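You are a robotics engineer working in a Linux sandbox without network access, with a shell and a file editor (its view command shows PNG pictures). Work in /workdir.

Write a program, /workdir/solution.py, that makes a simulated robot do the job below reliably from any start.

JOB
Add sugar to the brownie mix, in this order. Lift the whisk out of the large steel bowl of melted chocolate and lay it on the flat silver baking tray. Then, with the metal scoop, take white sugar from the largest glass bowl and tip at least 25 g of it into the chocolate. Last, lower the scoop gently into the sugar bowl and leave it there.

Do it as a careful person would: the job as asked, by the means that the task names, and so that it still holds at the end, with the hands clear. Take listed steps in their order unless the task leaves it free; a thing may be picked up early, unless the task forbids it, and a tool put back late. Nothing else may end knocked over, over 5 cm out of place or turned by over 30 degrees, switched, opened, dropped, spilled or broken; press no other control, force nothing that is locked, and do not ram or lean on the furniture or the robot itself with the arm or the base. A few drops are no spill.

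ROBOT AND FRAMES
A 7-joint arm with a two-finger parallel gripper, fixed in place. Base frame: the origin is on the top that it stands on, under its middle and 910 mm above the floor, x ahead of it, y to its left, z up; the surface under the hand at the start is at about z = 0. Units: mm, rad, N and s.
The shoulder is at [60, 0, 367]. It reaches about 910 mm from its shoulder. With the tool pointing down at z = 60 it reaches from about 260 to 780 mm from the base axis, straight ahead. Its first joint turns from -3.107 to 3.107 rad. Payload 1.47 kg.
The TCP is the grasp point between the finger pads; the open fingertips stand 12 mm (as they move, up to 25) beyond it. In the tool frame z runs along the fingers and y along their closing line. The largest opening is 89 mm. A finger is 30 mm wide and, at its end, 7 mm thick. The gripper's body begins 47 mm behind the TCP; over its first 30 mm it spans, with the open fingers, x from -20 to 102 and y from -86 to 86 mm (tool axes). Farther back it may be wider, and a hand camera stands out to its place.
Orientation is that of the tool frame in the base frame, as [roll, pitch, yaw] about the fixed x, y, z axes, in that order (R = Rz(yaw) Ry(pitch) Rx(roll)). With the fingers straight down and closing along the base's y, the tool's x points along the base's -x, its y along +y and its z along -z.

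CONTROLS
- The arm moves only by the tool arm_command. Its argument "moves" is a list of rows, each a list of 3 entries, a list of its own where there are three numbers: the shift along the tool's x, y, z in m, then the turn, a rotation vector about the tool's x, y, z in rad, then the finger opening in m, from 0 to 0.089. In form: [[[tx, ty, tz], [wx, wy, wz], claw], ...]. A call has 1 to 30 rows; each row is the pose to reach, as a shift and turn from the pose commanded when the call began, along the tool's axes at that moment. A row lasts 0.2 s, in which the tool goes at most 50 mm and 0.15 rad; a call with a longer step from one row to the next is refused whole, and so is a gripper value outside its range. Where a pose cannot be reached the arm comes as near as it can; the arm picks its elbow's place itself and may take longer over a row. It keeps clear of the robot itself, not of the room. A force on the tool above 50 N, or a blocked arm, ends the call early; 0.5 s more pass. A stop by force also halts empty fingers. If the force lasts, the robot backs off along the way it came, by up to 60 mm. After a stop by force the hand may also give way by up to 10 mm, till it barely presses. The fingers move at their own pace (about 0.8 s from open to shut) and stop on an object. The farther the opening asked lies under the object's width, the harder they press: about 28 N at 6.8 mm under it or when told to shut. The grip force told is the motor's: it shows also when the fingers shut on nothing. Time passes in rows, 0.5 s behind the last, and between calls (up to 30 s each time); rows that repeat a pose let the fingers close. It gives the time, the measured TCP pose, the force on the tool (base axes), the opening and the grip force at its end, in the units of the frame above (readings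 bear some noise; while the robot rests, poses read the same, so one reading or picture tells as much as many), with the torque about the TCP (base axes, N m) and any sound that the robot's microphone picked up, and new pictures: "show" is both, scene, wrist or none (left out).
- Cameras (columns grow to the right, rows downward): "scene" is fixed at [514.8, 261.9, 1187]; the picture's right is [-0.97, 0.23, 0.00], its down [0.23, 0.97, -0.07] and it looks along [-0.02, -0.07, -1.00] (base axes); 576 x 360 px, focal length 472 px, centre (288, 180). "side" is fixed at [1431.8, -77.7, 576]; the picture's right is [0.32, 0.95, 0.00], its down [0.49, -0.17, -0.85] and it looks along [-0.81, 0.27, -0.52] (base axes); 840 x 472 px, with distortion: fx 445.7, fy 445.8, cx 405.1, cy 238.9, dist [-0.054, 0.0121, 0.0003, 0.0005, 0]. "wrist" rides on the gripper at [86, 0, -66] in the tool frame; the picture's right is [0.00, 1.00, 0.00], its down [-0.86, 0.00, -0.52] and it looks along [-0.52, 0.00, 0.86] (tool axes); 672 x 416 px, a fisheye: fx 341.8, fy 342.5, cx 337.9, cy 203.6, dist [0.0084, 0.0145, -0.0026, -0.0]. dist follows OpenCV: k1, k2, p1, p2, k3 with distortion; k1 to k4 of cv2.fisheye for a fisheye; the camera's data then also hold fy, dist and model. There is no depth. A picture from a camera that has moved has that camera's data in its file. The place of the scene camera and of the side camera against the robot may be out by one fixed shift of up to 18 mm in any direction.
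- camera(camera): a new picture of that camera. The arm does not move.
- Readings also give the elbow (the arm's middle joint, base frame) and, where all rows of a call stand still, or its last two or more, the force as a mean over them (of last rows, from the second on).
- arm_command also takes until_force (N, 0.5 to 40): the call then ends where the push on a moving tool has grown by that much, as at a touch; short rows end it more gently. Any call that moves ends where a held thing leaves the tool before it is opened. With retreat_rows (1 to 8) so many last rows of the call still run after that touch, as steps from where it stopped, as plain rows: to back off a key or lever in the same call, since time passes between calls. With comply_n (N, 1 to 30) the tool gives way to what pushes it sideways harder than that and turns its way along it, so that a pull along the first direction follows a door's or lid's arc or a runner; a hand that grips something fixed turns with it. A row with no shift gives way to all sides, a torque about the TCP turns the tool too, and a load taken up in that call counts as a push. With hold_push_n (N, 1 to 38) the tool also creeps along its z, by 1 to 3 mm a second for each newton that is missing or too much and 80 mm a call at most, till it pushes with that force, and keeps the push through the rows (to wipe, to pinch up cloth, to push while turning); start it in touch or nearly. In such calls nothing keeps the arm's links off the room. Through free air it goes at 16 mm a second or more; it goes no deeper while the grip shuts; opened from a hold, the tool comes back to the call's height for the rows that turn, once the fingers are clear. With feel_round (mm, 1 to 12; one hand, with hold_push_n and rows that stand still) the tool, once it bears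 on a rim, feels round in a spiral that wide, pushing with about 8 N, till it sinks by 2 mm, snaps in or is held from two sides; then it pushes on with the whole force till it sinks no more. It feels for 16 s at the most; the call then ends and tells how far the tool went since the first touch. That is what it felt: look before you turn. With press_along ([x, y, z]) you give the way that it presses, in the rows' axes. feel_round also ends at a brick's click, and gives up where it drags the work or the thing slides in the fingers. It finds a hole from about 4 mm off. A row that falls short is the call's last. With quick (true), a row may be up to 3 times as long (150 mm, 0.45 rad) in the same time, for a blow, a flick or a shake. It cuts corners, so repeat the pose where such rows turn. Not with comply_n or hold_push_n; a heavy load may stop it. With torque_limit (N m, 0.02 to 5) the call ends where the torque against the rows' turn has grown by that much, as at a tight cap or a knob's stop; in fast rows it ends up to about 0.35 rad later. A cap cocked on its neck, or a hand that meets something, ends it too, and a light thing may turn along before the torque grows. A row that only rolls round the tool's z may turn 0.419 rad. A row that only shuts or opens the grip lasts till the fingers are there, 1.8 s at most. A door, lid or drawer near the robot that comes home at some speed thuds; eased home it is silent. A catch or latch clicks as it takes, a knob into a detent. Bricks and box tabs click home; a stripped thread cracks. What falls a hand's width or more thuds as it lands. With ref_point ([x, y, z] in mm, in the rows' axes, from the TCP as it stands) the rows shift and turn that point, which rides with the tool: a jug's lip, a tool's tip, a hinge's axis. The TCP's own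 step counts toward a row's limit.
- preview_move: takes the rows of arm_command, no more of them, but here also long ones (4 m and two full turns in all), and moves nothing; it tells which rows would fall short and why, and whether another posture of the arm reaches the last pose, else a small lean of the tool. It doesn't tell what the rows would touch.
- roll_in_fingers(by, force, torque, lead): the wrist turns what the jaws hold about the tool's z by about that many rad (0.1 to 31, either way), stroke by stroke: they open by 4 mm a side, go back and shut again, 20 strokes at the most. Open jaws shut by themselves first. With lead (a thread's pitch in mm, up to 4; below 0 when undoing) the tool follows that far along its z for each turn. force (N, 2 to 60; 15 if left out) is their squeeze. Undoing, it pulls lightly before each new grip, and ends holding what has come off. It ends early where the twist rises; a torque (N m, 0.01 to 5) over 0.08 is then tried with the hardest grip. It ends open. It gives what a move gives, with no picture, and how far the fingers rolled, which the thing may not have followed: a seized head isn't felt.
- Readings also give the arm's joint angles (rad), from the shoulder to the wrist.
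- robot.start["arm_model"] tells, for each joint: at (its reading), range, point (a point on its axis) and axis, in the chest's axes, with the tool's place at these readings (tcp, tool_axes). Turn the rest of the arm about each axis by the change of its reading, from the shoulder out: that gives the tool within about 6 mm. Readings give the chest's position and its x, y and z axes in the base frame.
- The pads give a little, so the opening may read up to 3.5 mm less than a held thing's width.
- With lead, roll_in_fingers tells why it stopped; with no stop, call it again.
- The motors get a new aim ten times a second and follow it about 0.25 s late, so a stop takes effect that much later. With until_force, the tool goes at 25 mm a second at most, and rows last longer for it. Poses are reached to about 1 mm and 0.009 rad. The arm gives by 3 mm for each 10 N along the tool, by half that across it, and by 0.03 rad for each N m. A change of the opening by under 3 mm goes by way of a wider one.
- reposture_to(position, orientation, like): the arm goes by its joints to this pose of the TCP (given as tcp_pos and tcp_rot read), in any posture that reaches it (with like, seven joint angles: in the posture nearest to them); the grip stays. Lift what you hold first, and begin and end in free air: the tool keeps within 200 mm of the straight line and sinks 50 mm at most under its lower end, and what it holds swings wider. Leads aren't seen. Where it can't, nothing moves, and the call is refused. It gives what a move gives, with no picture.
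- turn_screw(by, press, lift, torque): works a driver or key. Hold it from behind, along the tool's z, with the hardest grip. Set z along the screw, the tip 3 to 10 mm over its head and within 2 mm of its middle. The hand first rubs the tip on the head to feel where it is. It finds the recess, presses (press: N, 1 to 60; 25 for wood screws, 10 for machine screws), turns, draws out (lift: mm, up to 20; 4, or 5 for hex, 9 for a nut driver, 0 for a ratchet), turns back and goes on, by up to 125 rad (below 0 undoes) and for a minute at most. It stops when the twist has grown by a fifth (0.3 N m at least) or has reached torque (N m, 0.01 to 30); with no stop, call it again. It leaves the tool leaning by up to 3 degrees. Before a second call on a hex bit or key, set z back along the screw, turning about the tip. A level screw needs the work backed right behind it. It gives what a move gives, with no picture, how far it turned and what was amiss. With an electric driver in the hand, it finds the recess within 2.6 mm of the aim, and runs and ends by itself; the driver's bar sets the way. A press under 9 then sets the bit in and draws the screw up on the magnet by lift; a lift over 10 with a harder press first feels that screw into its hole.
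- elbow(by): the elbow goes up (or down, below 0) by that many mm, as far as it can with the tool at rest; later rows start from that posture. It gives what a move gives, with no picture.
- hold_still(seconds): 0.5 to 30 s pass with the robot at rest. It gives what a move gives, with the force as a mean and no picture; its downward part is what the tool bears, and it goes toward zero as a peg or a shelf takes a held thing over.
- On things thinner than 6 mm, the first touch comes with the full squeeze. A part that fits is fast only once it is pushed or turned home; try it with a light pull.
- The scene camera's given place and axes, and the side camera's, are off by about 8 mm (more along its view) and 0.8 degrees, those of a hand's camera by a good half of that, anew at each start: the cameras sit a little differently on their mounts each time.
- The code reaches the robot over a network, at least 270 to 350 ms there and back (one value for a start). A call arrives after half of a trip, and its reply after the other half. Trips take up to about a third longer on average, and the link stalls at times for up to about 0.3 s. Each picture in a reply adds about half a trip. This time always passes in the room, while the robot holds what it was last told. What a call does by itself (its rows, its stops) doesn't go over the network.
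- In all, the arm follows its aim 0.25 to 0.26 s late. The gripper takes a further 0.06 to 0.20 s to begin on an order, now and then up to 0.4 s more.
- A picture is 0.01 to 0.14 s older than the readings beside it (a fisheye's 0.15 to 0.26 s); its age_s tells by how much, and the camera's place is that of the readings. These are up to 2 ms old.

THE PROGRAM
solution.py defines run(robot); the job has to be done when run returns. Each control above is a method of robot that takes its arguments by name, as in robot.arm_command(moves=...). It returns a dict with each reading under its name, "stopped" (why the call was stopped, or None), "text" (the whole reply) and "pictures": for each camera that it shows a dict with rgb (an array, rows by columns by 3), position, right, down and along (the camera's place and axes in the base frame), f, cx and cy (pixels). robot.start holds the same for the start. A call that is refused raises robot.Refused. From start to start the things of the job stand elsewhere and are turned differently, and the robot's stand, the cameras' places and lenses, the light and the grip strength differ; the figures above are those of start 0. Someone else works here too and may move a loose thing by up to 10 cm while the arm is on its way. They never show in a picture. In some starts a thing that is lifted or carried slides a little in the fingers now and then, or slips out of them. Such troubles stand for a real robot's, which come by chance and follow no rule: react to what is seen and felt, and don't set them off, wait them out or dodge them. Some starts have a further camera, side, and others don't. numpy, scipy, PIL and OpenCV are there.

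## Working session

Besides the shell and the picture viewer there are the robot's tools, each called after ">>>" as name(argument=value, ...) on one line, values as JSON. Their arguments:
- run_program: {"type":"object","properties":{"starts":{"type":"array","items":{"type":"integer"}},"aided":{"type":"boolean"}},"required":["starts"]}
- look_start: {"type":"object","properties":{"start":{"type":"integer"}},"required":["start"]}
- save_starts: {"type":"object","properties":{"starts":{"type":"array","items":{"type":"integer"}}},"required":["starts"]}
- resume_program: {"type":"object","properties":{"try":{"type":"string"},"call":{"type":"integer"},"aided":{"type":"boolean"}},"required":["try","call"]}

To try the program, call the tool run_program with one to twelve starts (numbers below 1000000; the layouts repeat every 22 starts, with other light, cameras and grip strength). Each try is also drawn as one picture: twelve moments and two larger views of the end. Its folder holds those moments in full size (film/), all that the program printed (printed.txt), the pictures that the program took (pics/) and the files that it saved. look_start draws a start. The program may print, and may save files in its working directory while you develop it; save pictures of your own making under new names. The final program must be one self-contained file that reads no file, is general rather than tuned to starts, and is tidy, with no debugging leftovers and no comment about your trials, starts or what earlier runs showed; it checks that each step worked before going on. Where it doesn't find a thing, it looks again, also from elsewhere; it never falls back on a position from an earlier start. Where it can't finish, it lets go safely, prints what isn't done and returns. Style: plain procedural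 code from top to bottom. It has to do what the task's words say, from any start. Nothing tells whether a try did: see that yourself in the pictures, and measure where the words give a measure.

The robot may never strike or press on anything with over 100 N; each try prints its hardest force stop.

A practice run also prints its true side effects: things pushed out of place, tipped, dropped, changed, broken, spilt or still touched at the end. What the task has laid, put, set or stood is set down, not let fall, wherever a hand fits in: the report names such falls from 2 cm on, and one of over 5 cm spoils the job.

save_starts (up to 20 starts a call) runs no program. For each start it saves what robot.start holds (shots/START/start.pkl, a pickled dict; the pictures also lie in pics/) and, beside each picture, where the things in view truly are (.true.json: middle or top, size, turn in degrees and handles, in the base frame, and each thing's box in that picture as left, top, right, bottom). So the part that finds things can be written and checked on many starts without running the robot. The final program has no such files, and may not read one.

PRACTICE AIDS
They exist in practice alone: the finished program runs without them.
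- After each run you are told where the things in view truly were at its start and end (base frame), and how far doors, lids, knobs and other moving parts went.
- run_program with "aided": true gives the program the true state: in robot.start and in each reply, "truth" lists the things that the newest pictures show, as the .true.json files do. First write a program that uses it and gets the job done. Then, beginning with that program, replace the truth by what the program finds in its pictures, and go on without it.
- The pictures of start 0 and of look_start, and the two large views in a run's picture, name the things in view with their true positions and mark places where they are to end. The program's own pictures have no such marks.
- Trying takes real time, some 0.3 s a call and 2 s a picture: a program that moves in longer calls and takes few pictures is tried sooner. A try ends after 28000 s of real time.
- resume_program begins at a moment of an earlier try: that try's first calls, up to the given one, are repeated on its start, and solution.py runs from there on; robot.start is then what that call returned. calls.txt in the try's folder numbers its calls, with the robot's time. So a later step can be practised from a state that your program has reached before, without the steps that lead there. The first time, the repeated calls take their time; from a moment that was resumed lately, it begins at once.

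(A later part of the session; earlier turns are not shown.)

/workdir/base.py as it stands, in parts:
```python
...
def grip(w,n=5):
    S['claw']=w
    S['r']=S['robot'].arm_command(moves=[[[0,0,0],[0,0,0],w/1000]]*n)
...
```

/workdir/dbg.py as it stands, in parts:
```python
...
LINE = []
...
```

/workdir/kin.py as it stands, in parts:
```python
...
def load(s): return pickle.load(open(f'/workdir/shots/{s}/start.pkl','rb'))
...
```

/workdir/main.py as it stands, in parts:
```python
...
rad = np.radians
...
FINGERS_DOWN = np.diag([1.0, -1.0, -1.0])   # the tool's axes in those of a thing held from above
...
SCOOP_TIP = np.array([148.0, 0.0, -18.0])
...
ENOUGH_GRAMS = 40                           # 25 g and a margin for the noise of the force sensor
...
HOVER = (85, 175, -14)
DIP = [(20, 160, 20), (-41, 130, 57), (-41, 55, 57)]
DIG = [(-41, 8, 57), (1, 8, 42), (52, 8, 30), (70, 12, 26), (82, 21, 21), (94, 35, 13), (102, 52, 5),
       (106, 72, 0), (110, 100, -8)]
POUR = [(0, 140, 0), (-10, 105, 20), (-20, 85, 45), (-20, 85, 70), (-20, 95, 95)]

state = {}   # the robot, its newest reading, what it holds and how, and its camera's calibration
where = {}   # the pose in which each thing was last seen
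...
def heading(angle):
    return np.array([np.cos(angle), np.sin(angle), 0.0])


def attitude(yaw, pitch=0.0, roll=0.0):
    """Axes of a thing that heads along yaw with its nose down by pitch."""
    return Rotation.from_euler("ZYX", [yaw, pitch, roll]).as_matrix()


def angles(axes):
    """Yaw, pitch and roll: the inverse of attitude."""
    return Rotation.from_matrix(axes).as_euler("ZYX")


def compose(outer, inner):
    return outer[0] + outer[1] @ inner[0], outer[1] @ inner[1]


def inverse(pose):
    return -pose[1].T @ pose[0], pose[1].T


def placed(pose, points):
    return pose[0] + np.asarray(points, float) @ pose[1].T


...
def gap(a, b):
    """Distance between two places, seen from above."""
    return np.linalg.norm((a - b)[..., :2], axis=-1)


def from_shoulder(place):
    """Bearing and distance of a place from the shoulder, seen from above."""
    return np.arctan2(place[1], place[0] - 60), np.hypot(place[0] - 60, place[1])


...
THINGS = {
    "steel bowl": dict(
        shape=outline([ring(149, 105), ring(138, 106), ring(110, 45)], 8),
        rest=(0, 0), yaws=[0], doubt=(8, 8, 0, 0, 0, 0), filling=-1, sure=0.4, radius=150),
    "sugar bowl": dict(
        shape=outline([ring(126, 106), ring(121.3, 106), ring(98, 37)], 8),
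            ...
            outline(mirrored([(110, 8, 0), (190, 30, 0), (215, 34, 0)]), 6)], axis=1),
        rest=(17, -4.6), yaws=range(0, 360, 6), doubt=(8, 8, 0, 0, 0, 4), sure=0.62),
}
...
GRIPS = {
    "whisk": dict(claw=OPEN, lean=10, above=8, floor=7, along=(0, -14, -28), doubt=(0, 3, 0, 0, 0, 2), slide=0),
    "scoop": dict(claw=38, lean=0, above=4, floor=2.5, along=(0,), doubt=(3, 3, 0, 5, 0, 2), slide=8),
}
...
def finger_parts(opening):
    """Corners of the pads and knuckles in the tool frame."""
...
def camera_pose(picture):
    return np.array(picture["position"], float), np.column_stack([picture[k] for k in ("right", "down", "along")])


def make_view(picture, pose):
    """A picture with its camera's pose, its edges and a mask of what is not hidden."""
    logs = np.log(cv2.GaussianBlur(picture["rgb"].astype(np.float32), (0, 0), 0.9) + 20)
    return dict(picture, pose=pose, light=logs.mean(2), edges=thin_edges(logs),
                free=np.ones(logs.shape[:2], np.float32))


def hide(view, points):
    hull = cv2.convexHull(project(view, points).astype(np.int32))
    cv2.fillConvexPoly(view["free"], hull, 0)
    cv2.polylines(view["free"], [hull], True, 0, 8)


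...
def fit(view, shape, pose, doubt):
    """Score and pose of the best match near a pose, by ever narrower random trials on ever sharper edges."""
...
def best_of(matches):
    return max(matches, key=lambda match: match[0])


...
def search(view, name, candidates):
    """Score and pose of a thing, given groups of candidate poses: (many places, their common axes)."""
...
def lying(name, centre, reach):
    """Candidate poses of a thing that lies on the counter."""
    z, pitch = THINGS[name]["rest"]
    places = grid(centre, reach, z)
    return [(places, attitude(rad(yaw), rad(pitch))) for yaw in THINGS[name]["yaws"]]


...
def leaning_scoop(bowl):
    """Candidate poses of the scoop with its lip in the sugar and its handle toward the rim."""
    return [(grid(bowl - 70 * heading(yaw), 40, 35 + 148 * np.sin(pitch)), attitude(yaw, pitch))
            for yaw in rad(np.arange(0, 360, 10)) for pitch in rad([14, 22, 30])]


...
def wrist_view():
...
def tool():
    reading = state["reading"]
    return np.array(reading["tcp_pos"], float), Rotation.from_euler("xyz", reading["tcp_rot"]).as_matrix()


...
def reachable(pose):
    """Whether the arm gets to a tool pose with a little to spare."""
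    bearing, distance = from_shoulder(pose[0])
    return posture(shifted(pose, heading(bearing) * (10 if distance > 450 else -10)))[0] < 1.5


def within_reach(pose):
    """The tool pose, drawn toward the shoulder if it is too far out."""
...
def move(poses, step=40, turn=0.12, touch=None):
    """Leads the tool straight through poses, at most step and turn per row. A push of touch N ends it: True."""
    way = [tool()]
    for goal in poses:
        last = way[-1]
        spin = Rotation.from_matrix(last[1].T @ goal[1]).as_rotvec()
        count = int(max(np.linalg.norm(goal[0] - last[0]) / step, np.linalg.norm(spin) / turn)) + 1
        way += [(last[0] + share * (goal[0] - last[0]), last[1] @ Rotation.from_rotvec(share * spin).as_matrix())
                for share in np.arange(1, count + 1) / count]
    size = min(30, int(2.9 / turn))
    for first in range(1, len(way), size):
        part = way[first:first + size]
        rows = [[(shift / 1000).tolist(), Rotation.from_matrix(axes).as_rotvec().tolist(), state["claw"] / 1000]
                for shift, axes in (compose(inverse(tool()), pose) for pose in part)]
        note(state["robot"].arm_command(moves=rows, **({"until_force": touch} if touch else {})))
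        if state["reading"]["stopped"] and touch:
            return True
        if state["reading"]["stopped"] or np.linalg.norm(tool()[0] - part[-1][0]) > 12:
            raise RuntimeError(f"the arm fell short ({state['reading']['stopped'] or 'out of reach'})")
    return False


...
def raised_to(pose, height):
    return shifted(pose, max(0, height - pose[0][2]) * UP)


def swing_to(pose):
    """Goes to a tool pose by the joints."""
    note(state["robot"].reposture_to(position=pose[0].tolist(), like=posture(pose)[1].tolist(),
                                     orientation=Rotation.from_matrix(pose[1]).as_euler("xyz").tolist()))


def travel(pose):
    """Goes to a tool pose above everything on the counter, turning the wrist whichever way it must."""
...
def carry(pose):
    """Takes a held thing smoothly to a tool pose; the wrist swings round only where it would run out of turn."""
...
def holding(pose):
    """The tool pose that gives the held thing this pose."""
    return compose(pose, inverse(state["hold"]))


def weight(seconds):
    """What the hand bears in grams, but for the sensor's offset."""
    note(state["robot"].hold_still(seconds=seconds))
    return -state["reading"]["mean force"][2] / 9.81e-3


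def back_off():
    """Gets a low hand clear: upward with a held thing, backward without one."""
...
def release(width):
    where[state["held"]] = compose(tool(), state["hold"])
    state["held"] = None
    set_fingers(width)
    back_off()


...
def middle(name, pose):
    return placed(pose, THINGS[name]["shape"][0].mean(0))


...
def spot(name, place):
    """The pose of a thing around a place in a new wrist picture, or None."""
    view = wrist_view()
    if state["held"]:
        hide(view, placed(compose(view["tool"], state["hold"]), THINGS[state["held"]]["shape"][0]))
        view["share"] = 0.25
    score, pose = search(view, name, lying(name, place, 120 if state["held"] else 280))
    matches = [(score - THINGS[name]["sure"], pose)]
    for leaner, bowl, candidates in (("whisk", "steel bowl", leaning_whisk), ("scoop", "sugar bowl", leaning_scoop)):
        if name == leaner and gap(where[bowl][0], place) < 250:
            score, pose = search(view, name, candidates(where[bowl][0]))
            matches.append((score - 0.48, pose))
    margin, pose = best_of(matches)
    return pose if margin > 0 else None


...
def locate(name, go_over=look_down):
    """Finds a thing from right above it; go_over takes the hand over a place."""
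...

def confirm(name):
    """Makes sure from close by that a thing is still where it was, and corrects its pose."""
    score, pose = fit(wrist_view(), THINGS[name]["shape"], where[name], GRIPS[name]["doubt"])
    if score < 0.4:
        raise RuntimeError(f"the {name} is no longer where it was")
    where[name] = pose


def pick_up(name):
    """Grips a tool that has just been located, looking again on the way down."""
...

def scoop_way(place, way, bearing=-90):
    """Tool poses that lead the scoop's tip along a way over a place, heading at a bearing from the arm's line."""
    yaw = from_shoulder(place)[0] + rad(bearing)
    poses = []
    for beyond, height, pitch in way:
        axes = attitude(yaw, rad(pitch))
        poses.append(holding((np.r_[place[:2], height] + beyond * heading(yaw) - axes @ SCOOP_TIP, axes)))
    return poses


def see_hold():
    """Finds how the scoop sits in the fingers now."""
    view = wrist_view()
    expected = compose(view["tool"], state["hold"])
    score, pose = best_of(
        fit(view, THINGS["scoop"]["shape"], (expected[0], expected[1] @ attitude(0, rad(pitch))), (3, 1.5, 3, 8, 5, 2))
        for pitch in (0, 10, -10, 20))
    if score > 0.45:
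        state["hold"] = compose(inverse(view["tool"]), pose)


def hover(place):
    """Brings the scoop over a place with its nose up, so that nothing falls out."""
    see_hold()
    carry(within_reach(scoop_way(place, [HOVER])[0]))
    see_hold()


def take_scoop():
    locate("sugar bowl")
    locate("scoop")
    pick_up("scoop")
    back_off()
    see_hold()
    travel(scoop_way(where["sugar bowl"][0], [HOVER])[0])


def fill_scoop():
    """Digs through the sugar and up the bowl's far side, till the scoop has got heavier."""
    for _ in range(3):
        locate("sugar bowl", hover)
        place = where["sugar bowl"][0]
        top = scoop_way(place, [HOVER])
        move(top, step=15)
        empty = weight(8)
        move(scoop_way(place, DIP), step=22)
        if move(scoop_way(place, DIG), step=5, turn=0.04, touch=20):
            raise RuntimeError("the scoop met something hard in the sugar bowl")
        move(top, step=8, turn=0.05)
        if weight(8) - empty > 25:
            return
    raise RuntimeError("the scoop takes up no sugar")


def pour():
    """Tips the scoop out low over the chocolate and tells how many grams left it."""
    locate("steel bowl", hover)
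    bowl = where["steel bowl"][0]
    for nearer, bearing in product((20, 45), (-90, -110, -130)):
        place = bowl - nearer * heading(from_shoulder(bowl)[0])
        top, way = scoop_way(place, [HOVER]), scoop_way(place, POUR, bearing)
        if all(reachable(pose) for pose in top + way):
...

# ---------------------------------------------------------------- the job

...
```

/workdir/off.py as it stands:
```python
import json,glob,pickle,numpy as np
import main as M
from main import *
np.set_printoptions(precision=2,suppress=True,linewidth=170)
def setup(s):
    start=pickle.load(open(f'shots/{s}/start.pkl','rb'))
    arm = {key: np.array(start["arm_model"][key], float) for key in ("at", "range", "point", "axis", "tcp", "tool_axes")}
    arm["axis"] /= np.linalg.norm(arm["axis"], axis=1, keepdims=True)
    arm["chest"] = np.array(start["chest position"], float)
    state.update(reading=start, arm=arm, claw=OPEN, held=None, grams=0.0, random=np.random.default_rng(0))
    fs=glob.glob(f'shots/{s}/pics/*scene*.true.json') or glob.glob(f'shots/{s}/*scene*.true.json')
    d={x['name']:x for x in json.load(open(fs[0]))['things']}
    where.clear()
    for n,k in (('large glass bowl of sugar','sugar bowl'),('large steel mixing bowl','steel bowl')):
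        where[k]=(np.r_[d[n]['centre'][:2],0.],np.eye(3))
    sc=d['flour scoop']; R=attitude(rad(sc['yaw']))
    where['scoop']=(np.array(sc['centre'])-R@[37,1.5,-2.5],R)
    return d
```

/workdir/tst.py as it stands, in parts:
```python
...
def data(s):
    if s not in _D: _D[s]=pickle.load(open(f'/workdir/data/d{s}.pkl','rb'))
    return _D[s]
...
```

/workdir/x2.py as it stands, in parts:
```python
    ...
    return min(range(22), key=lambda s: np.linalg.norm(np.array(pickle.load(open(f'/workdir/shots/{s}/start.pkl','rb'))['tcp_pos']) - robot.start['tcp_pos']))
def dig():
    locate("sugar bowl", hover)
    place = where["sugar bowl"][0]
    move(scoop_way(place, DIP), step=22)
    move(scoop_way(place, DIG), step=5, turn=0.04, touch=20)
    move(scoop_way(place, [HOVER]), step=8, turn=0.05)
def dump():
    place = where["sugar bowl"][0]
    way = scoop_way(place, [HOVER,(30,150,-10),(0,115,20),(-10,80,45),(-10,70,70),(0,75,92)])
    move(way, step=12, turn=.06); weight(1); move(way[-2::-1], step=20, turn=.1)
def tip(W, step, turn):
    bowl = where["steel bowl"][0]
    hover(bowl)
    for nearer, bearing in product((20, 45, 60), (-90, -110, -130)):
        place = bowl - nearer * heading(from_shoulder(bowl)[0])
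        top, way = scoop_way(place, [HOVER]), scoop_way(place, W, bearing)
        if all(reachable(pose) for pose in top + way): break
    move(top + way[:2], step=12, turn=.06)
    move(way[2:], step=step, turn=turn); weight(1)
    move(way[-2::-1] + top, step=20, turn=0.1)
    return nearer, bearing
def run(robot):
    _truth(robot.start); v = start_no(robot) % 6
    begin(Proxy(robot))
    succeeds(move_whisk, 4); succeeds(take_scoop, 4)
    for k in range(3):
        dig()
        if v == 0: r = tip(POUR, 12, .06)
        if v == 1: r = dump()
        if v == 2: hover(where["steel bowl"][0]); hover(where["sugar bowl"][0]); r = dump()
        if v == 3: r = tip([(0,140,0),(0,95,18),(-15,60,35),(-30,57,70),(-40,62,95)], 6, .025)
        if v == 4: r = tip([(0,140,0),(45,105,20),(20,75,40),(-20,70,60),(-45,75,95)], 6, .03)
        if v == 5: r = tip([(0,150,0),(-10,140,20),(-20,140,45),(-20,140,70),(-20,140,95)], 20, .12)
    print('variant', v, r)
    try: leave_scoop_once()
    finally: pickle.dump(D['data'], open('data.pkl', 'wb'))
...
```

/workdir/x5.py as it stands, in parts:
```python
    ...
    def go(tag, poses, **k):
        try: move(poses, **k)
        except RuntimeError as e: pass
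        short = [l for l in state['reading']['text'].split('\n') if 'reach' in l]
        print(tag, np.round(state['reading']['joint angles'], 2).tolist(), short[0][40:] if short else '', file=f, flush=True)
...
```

View /tmp/a.png

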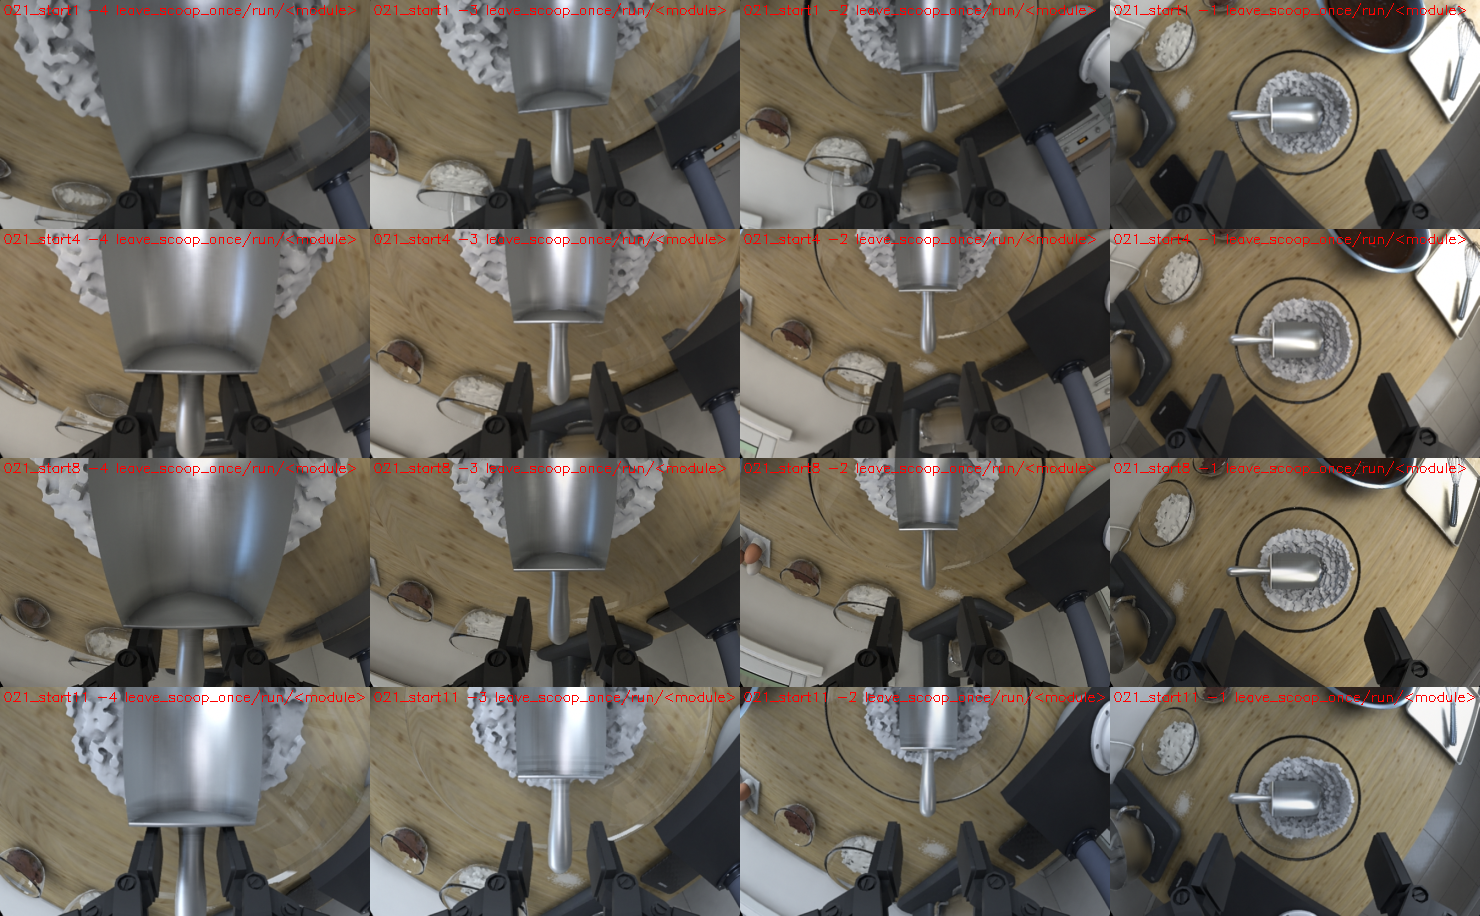

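```bash
cd /workdir; cat > t12.py <<'E'
from off import *
def view_of(e):
    v=make_view(e['pic'],compose(camera_pose(e['pic']),e['merr'])); v['tool']=compose(camera_pose(e['pic']),inverse(e['mount']))
    for part in finger_parts(e['opening']): hide(v,placed(v['tool'],part))
    return v
if __name__=='__main__':
  state['random']=np.random.default_rng(0)
  S=THINGS['scoop']['shape']; B=S[:,S[0][:,0]<100]
  for s in (1,2,4,7,8,10,11):
    D=pickle.load(open(f'runs/021_start{s}/data.pkl','rb'))
    out=[]
    for e in D[-3:]:
        v=view_of(e); p=e['where']['scoop']; t=e['T']['scoop']['c']
        for sh in (S,B):
            sc,q=best_of(fit(v,sh,p,(6,6,6,10,6,4)) for _ in range(2))
            out.append('%.2f%s'%(sc,np.round(placed(q,[37,1.5,-2.5])-t).astype(int)))
        null=max(fit(v,B,(p[0]+d,p[1]@attitude(a)),(6,6,6,10,6,4))[0] for d,a in ((p[1][:,1]*45,0),(-p[1][:,1]*45,.5),(p[1][:,0]*-40,-.5)))
        out.append('null %.2f |'%null)
    print(s,np.round(placed(p,[37,1.5,-2.5])-t),D[-1]['T']['scoop'].get('tilt'),' '.join(out))
    e=D[-1]; v=view_of(e); b=e['where']['sugar bowl'][0]
    for sh in (S,B):
        THINGS['scoop']['shape']=sh; r=[]
        for doubt in ((8,8,0,12,0,5),(8,8,8,10,5,5)):
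            THINGS['scoop']['doubt']=doubt
            sc,q=search(v,'scoop',leaning_scoop(b)); r.append('%.2f%s'%(sc,np.round(placed(q,[37,1.5,-2.5])-t).astype(int)))
        print('    search',*r)
    THINGS['scoop']['shape']=S
E
python t12.py
```

```text
1 [ 2. -0.  0.] 23 0.66[-2 -1  0] 0.66[-2 -1  0] null 0.14 | 0.56[-1 -2  3] 0.56[ 1 -3  2] null 0.11 | 0.45[ 0 -1  0] 0.45[1 0 4] null 0.16 |
    search 0.39[-2  1 -6] 0.44[ 0 -1  0]
    search 0.44[-3  0 -5] 0.45[1 0 4]
2 [ 1. -2.  1.] 22 0.72[1 1 1] 0.73[1 1 1] null 0.17 | 0.69[ 2 -1  2] 0.69[ 2 -1  2] null 0.18 | 0.47[-2  2  3] 0.52[-1  2  2] null 0.21 |
    search 0.37[ -2   6 -22] 0.37[ -2   6 -23]
    search 0.37[-3  4 10] 0.41[ 1 -1 15]
4 [-0. -1.  4.] 23 0.69[1 0 1] 0.69[ 2 -1  2] null 0.15 | 0.61[ 2 -3  2] 0.61[ 2 -2  2] null 0.14 | 0.44[2 0 5] 0.48[1 0 2] null 0.20 |
    search 0.36[  1   2 -18] 0.41[ -1   4 -26]
    search 0.45[  1   1 -18] 0.46[  3   0 -11]
7 [-1. -0.  2.] 22 0.73[ 0 -2  1] 0.73[-1 -1  2] null 0.25 | 0.69[ 0 -2  2] 0.69[ 0 -2  2] null 0.21 | 0.42[0 1 5] 0.50[-1  0  1] null 0.16 |
    search 0.40[-3  2 -3] 0.41[0 1 4]
    search 0.47[-3  3 -6] 0.50[-2  1  0]
8 [ 0. -1.  2.] 23 0.74[-1 -1  1] 0.74[-1 -1  1] null 0.19 | 0.63[-2  0  1] 0.63[-3  0  1] null 0.22 | 0.45[-3 -1  2] 0.47[-1 -2  5] null 0.13 |
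    search 0.41[-3  2 -5] 0.44[-3  0  2]
    search 0.41[-2  0 -6] 0.46[-2 -1  2]
10 [ 0. -3.  4.] 23 0.70[-1 -2  2] 0.68[-2  0  1] null 0.19 | 0.69[-1 -1  2] 0.69[-1 -1  2] null 0.24 | 0.40[-3  0  3] 0.46[-3  1  3] null 0.18 |
    search 0.39[-4  1 -3] 0.41[-3  0  0]
    search 0.46[-4  1 -3] 0.44[-3 -1  2]
11 [ 1. -2.  6.] 25 0.68[-1 -2  1] 0.68[-1 -2  1] null 0.25 | 0.67[-2 -1  2] 0.67[-2 -1  2] null 0.22 | 0.52[-2  1  5] 0.58[-2  1  4] null 0.21 |
    search 0.45[ 0 -1 18] 0.50[-2  1  7]
    search 0.55[-2  1  1] 0.56[-2  1  4]
```

```bash
cd /workdir; cp main.py main_v1.py; python - <<'E'
s=open('main.py').read()
def rep(a,b,n=1):
    global s
    assert s.count(a)==n,(a,s.count(a))
    s=s.replace(a,b)
rep('''POUR = [(0, 140, 0), (-10, 105, 20), (-20, 85, 45), (-20, 85, 70), (-20, 95, 95)]
''','''POUR = [(0, 150, 0), (-15, 140, 20), (-30, 140, 45), (-30, 140, 70), (-30, 140, 95)]
LAY_DOWN = [(65, 130, 10), (65, 70, 20), (65, 10, 20)]
''')
rep('''    size = min(30, int(2.9 / turn))
    for first in range(1, len(way), size):
        part = way[first:first + size]
''','''    del way[0]
    while way:
        part = way[:min(30, int(2.9 / turn))]
''')
rep('''        if state["reading"]["stopped"] or np.linalg.norm(tool()[0] - part[-1][0]) > 12:
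            raise RuntimeError(f"the arm fell short ({state['reading']['stopped'] or 'out of reach'})")
    return False
''','''        misses = [difference(tool(), pose) for pose in part]
        if state["reading"]["stopped"] or min(misses) > 16:
            raise RuntimeError(f"the arm fell short ({state['reading']['stopped'] or 'out of reach'})")
        del way[:len(part) if misses[-1] < 6 else np.argmin(misses) + 1]
    return False
''')
rep('''def from_shoulder(place):''','''def difference(a, b):
    """How far apart two poses are, a turn of 0.01 rad counting as 1 mm."""
    return np.linalg.norm(a[0] - b[0]) + 100 * Rotation.from_matrix(a[1].T @ b[1]).magnitude()


def from_shoulder(place):''')
rep('''yaws=range(0, 360, 6), doubt=(8, 8, 0, 0, 0, 4), sure=0.62),''','''yaws=range(0, 360, 6), doubt=(8, 8, 0, 0, 0, 4), sure=0.7),''')
rep('''    score, pose = search(view, name, lying(name, place, 120 if state["held"] else 280))
    matches = [(score - THINGS[name]["sure"], pose)]
    for leaner, bowl, candidates in (("whisk", "steel bowl", leaning_whisk), ("scoop", "sugar bowl", leaning_scoop)):
        if name == leaner and gap(where[bowl][0], place) < 250:
            score, pose = search(view, name, candidates(where[bowl][0]))
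            matches.append((score - 0.48, pose))
''','''    if name == "scoop":
        hide(view, placed(where["tray"], THINGS["tray"]["shape"][0]))
    score, pose = search(view, name, lying(name, place, 120 if state["held"] else 280))
    matches = [(score - THINGS[name]["sure"], pose)]
    for leaner, bowl, candidates, sure in (("whisk", "steel bowl", leaning_whisk, 0.48),
                                           ("scoop", "sugar bowl", leaning_scoop, 0.35)):
        if name == leaner and gap(where[bowl][0], place) < 250:
            score, pose = search(view, name, candidates(where[bowl][0]))
            matches.append((score - sure, pose))
''')
rep('''def confirm(name):
    """Makes sure from close by that a thing is still where it was, and corrects its pose."""
    score, pose = fit(wrist_view(), THINGS[name]["shape"], where[name], GRIPS[name]["doubt"])
''','''def confirm(name, doubt):
    """Makes sure from close by that a thing is still where it was, and corrects its pose."""
    score, pose = fit(wrist_view(), THINGS[name]["shape"], where[name], doubt)
''')
rep('''    confirm(name)\n''','''    confirm(name, grip["doubt"])\n''',3)
a=s.index('def scoop_way('); b=s.index('def see_hold')
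s=s[:a]+'''def scoop_way(place, way, lean, bearing=-90):
    """Tool poses that lead the scoop's tip along a way over a place, heading at a bearing from the arm's line.

    The scoop is rolled as far as it takes to keep the hand's lean away from the robot between two angles.
    """
    yaw = from_shoulder(place)[0] + rad(bearing)
    askew = angles(FINGERS_DOWN @ state["hold"][1])[2]
    roll = np.clip(askew - np.clip(askew, *rad(lean)), -MOST_ROLL, MOST_ROLL)
    poses = []
    for beyond, height, pitch in way:
        axes = attitude(yaw, rad(pitch), roll)
        poses.append(holding((np.r_[place[:2], height] + beyond * heading(yaw) - axes @ SCOOP_TIP, axes)))
    return poses


def hovering(place):
    """The tool pose that holds the scoop over a place with its nose up, so that nothing falls out."""
    return within_reach(scoop_way(place, [HOVER], UPRIGHT)[0])


'''+s[b:]
a=s.index('def hover(place)'); b=s.index('# ---------------------------------------------------------------- the job')
s=s[:a]+'''def hover(place):
    see_hold()
    carry(hovering(place))
    see_hold()


def take_scoop():
    state["tare"] = None
    locate("sugar bowl")
    locate("scoop")
    pick_up("scoop")
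    back_off()
    see_hold()
    travel(hovering(where["sugar bowl"][0]))


def dig(bearing):
    """Pushes the scoop through the sugar and up the bowl's far side."""
    place = where["sugar bowl"][0]
    swing_to(raised_to(scoop_way(place, [HOVER], OUTWARD, bearing)[0], 200))
    move(scoop_way(place, DIP, OUTWARD, bearing), step=22)
    if move(scoop_way(place, DIG, OUTWARD, bearing), step=5, turn=0.04, touch=20):
        raise RuntimeError("the scoop met something hard in the sugar bowl")
    move(scoop_way(place, [HOVER], OUTWARD, bearing) + [hovering(place)], step=8, turn=0.05)


def fill_scoop():
    """Digs, each time from another side, till the scoop has got heavier."""
    for bearing in np.roll([-90, -125, -55], -state["digs"]):
        locate("sugar bowl", hover)
        borne = weight(10)
        if state["tare"] is None:
            state["tare"] = borne
        if borne - state["tare"] > 30:
            return
        state["digs"] += 1
        dig(bearing)
        if weight(10) - state["tare"] > 30:
            return
    raise RuntimeError("the scoop takes up no sugar")


def plan_pour():
    """The way for tipping out the scoop, as near to the middle of the chocolate as the arm reaches."""
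    bowl = where["steel bowl"][0]
    for nearer, lean, bearing in product((0, 15, 30, 45, 60), (0, -10, -20), (-90, -115, -140)):
        way = scoop_way(bowl - nearer * heading(from_shoulder(bowl)[0]), POUR, (-90, lean), bearing)
        if all(reachable(pose) for pose in way[::-1]):
            return way
    raise RuntimeError("the chocolate is out of reach")


def pour():
    """Tips the scoop out over the chocolate and tells how many grams left it."""
    locate("steel bowl", hover)
    top, way = tool(), plan_pour()
    full = weight(15)
    move(way[:1], step=12, turn=0.06)
    move(way[1:], step=20, turn=0.12)
    weight(1.5)
    move(way[-2::-1] + [top], step=20, turn=0.1)
    state["tare"] = weight(15)
    return full - state["tare"]


def add_sugar():
    for _ in range(4):
        if not state["held"]:
            take_scoop()
        fill_scoop()
        state["grams"] += pour()
        if state["grams"] >= ENOUGH_GRAMS:
            return
    raise RuntimeError("too little sugar has gone into the chocolate")


def scoop_in_bowl():
    return gap(middle("scoop", where["scoop"]), where["sugar bowl"][0]) < 90


def leave_scoop():
    """Lowers the scoop till it bears on the sugar or the rim, and lets go."""
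    if not state["held"]:
        locate("scoop")
        if scoop_in_bowl():
            return
        take_scoop()
    locate("sugar bowl", hover)
    above, low, down = scoop_way(where["sugar bowl"][0], LAY_DOWN, (0, 90))
    move([above, low], step=15, turn=0.08)
    move([down], step=3, touch=2)
    release(GRIPS["scoop"]["claw"])
    confirm("scoop", (6, 6, 6, 10, 6, 4))
    if not scoop_in_bowl():
        raise RuntimeError("the scoop is not in the sugar bowl")


'''+s[b:]
rep('''LAY_DOWN = [(65, 130, 10), (65, 70, 20), (65, 10, 20)]
''','''LAY_DOWN = [(65, 130, 10), (65, 70, 20), (65, 10, 20)]

# The hand's lean away from the robot, least and most. Near the robot an outward lean keeps wrist and
# shoulder off their straight positions, where the elbow would wander.
UPRIGHT, OUTWARD = (-4, 4), (9, 90)
MOST_ROLL = rad(25)
''')
rep('''held=None, grams=0.0, random=np.random.default_rng(0))''','''held=None, grams=0.0, digs=0,
                 random=np.random.default_rng(0))''')
open('main.py','w').write(s)
E
cat > t13.py <<'E'
from off import *
import time
for s in range(22):
    setup(s); out=[]
    for roll,pitch in ((-30,0),(-9,0),(0,0),(9,0),(9,10),(9,-10),(20,0),(35,0)):
        state['hold']=(np.array([0,0,4.]),FINGERS_DOWN@attitude(0,rad(pitch),rad(roll)))
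        bowl=where['steel bowl'][0]; r='x'
        for nearer, lean, bearing in product((0, 15, 30, 45, 60), (0, -10, -20), (-90, -115, -140)):
            way = scoop_way(bowl - nearer * heading(from_shoulder(bowl)[0]), POUR, (-90, lean), bearing)
            if all(reachable(pose) for pose in way[::-1]): r='%d/%d/%d'%(nearer,lean,bearing); break
        su=where['sugar bowl'][0]
        try: hovering(su); h=''
        except RuntimeError: h='H'
        for b in (-90,-125,-55):
            w=scoop_way(su,[HOVER]+DIP[:2]+DIG[::4],OUTWARD,b); w[0]=raised_to(w[0],200)
            h+='.' if all(reachable(p) for p in w) else 'D'
        out.append(r+h)
    print(s,*out,flush=True)
E
time python t13.py
```

```text
0 0/0/-90..D 0/0/-90... 0/-10/-90... 0/-10/-90... 0/-10/-90... 0/-10/-90... 0/-10/-90... x...
1 0/0/-90... 0/0/-90... 0/0/-90... 0/0/-90... 0/0/-90... 0/0/-90... 0/0/-90... 30/0/-90...
2 0/0/-90... 0/0/-90... 0/0/-90... 0/0/-90... 0/0/-90... 0/0/-90... 0/0/-90... 15/0/-90...
3 0/0/-90... 0/0/-90... 0/-10/-90... 0/-10/-90... 0/-10/-90... 0/-10/-90... 0/-10/-90... x...
4 0/0/-90... 0/0/-90... 0/-10/-90... 0/-10/-90... 0/0/-90... 0/0/-115... 0/0/-90... 45/0/-90...
5 0/0/-90... 0/0/-90... 0/0/-90... 0/0/-90... 0/0/-90... 0/0/-90... 0/0/-90... 45/0/-90...
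6 0/0/-90... 0/0/-90... 0/-10/-90... 0/-10/-90... 0/-10/-90... 0/-10/-90... 0/-10/-90... x...
7 0/0/-90... 0/0/-90... 0/-10/-90... 0/-10/-90... 0/-10/-90... 0/-10/-90... 15/-10/-90... x...
8 0/0/-90... 0/0/-90... 0/-10/-90... 0/-10/-90... 0/-10/-90... 0/-10/-90... 0/-10/-90... x...
9 0/0/-90... 0/0/-90... 0/-10/-90... 0/-10/-90... 0/-10/-90... 0/-10/-90... 0/-10/-90... 60/0/-90...
10 0/0/-90... 0/0/-90... 0/-10/-90... 0/0/-90... 0/0/-90... 0/0/-115... 0/0/-90... 45/0/-90...
11 0/0/-90... 0/0/-90... 0/-10/-90... 0/-10/-90... 0/-10/-90... 0/-10/-90... 0/-10/-90... x...
12 0/0/-90... 0/0/-90... 0/-10/-90... 0/-10/-90... 0/-10/-90... 0/-10/-90... 15/-10/-90... x...
13 0/0/-90... 0/0/-90... 0/0/-90... 0/0/-90... 0/0/-90... 0/0/-90... 0/0/-90... 0/0/-90...
14 0/0/-90... 0/0/-90... 0/0/-90... 0/0/-90... 0/0/-90... 0/0/-90... 0/0/-90... 30/0/-90...
15 0/0/-90... 0/0/-90... 0/-10/-90... 0/0/-90... 0/0/-90... 0/0/-115... 0/0/-90... 45/0/-90...
16 0/0/-90... 0/0/-90... 0/-10/-90... 0/0/-90... 0/0/-90... 0/0/-115... 0/0/-90... 45/0/-90...
17 0/0/-90... 0/-10/-90... 0/-10/-90... 0/-10/-90... 0/-10/-90... 0/-10/-90... 15/-10/-90... x...
18 0/0/-90... 0/-10/-90... 0/-10/-90... 0/-10/-90... 0/-10/-90... 0/-10/-90... 15/-10/-90... x...
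19 0/0/-90... 0/0/-90... 0/-10/-90... 0/-10/-90... 0/-10/-90... 0/-10/-90... 0/-10/-90... x...
20 0/0/-90... 0/0/-90... 0/0/-90... 0/0/-90... 0/0/-90... 0/0/-115... 0/0/-90... 45/0/-90...
21 0/0/-90... 0/0/-90... 0/0/-90... 0/0/-90... 0/0/-90... 0/0/-90... 0/0/-90... 45/0/-90...
real	2m18.568s
user	2m15.060s
sys	0m0.118s
```

```bash
cd /workdir; python - <<'E'
s=open('main.py').read()
def rep(a,b,n=1):
    global s
    assert s.count(a)==n,(a,s.count(a))
    s=s.replace(a,b)
rep('POUR = [(0, 150, 0), (-15, 140, 20), (-30, 140, 45)','POUR = [(40, 150, 0), (0, 140, 20), (-30, 140, 45)')
rep('product((0, 15, 30, 45, 60), (0, -10, -20)','product((0, 15, 30, 50, 70), (0, -10, -20)')
a=s.index('def dig(bearing)'); b=s.index('def plan_pour')
s=s[:a]+'''def dig():
    """Pushes the scoop through the sugar and up the bowl's far side, each time from another side."""
    bearing = (-90, -125, -55)[state["digs"] % 3]
    state["digs"] += 1
    travel(scoop_way(where["sugar bowl"][0], [HOVER], OUTWARD, bearing)[0])
    locate("sugar bowl", hover)
    place = where["sugar bowl"][0]
    top = scoop_way(place, [HOVER], OUTWARD, bearing)
    move(top + scoop_way(place, DIP, OUTWARD, bearing), step=22)
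    if move(scoop_way(place, DIG, OUTWARD, bearing), step=5, turn=0.04, touch=20):
        raise RuntimeError("the scoop met something hard in the sugar bowl")
    move(top + [hovering(place)], step=8, turn=0.05)


def fill_scoop():
    hover(where["sugar bowl"][0])
    if state["tare"] is None:
        state["tare"] = weight(10)
        dig()
    while weight(10) - state["tare"] < 30:
        if state["digs"] > 8:
            raise RuntimeError("the scoop takes up no sugar")
        dig()


'''+s[b:]
rep('''    travel(scoop_way(where["sugar bowl"][0], [HOVER], OUTWARD, bearing)[0])
    locate("sugar bowl", hover)
''','''    if abs(state["reading"]["joint angles"][2]) > 0.4:
        travel(hovering(where["sugar bowl"][0]))
    locate("sugar bowl", hover)
''')
rep('''    locate("steel bowl", hover)
    top, way = tool(), plan_pour()
    full = weight(15)
''','''    hover(where["steel bowl"][0])
    full = weight(15)
    locate("steel bowl", hover)
    top, way = tool(), plan_pour()
''')
open('main.py','w').write(s)
E
cat > x6.py <<'E'
VERBOSE = False
def layout(robot):
    return min(range(22), key=lambda s: np.linalg.norm(np.array(pickle.load(open(f'/workdir/shots/{s}/start.pkl','rb'))['tcp_pos']) - robot.start['tcp_pos']))
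def _flush(tag):
    if tag == 'leave_scoop': print('t=%.0f r=%.0f' % (state['reading']['clock'], time.time() - D['t0']), ' '.join(LINE))
_move0 = move
def move(poses, step=40, turn=0.12, touch=None):
    if D.get('slow') and (step, turn) == (20, 0.12): step, turn = 12, .06
    r = _move0(poses, step, turn, touch)
    q = state['reading']['joint angles']
    if 'reach' in state['reading']['text'] or abs(q[2]) > 1.2: LINE.append('q%s' % np.round(np.array(q) * 10))
    return r
_run1 = run
def run(robot):
    global POUR
    if int(abs(robot.start['tcp_pos'][0]) * 10) % 2:
        D['slow'] = True; POUR = [(40, 140, 0), (0, 105, 20), (-20, 85, 45), (-20, 85, 70), (-20, 95, 95)]
    LINE.append('LOW' if D.get('slow') else 'HIGH')
    _run1(robot)
E
python - <<'E'
import pickle
print([(s,int(abs(pickle.load(open(f'/workdir/shots/{s}/start.pkl','rb'))['tcp_pos'][0])*10)%2) for s in range(18,40)])
E
cat main.py dbg.py x6.py > solution.py; python -c "import solution"
```

```text
[(18, 0), (19, 1), (20, 1), (21, 0), (22, 0), (23, 1), (24, 1), (25, 1), (26, 1), (27, 1), (28, 0), (29, 1), (30, 1), (31, 1), (32, 0), (33, 1), (34, 0), (35, 1), (36, 0), (37, 0), (38, 0), (39, 1)]
```

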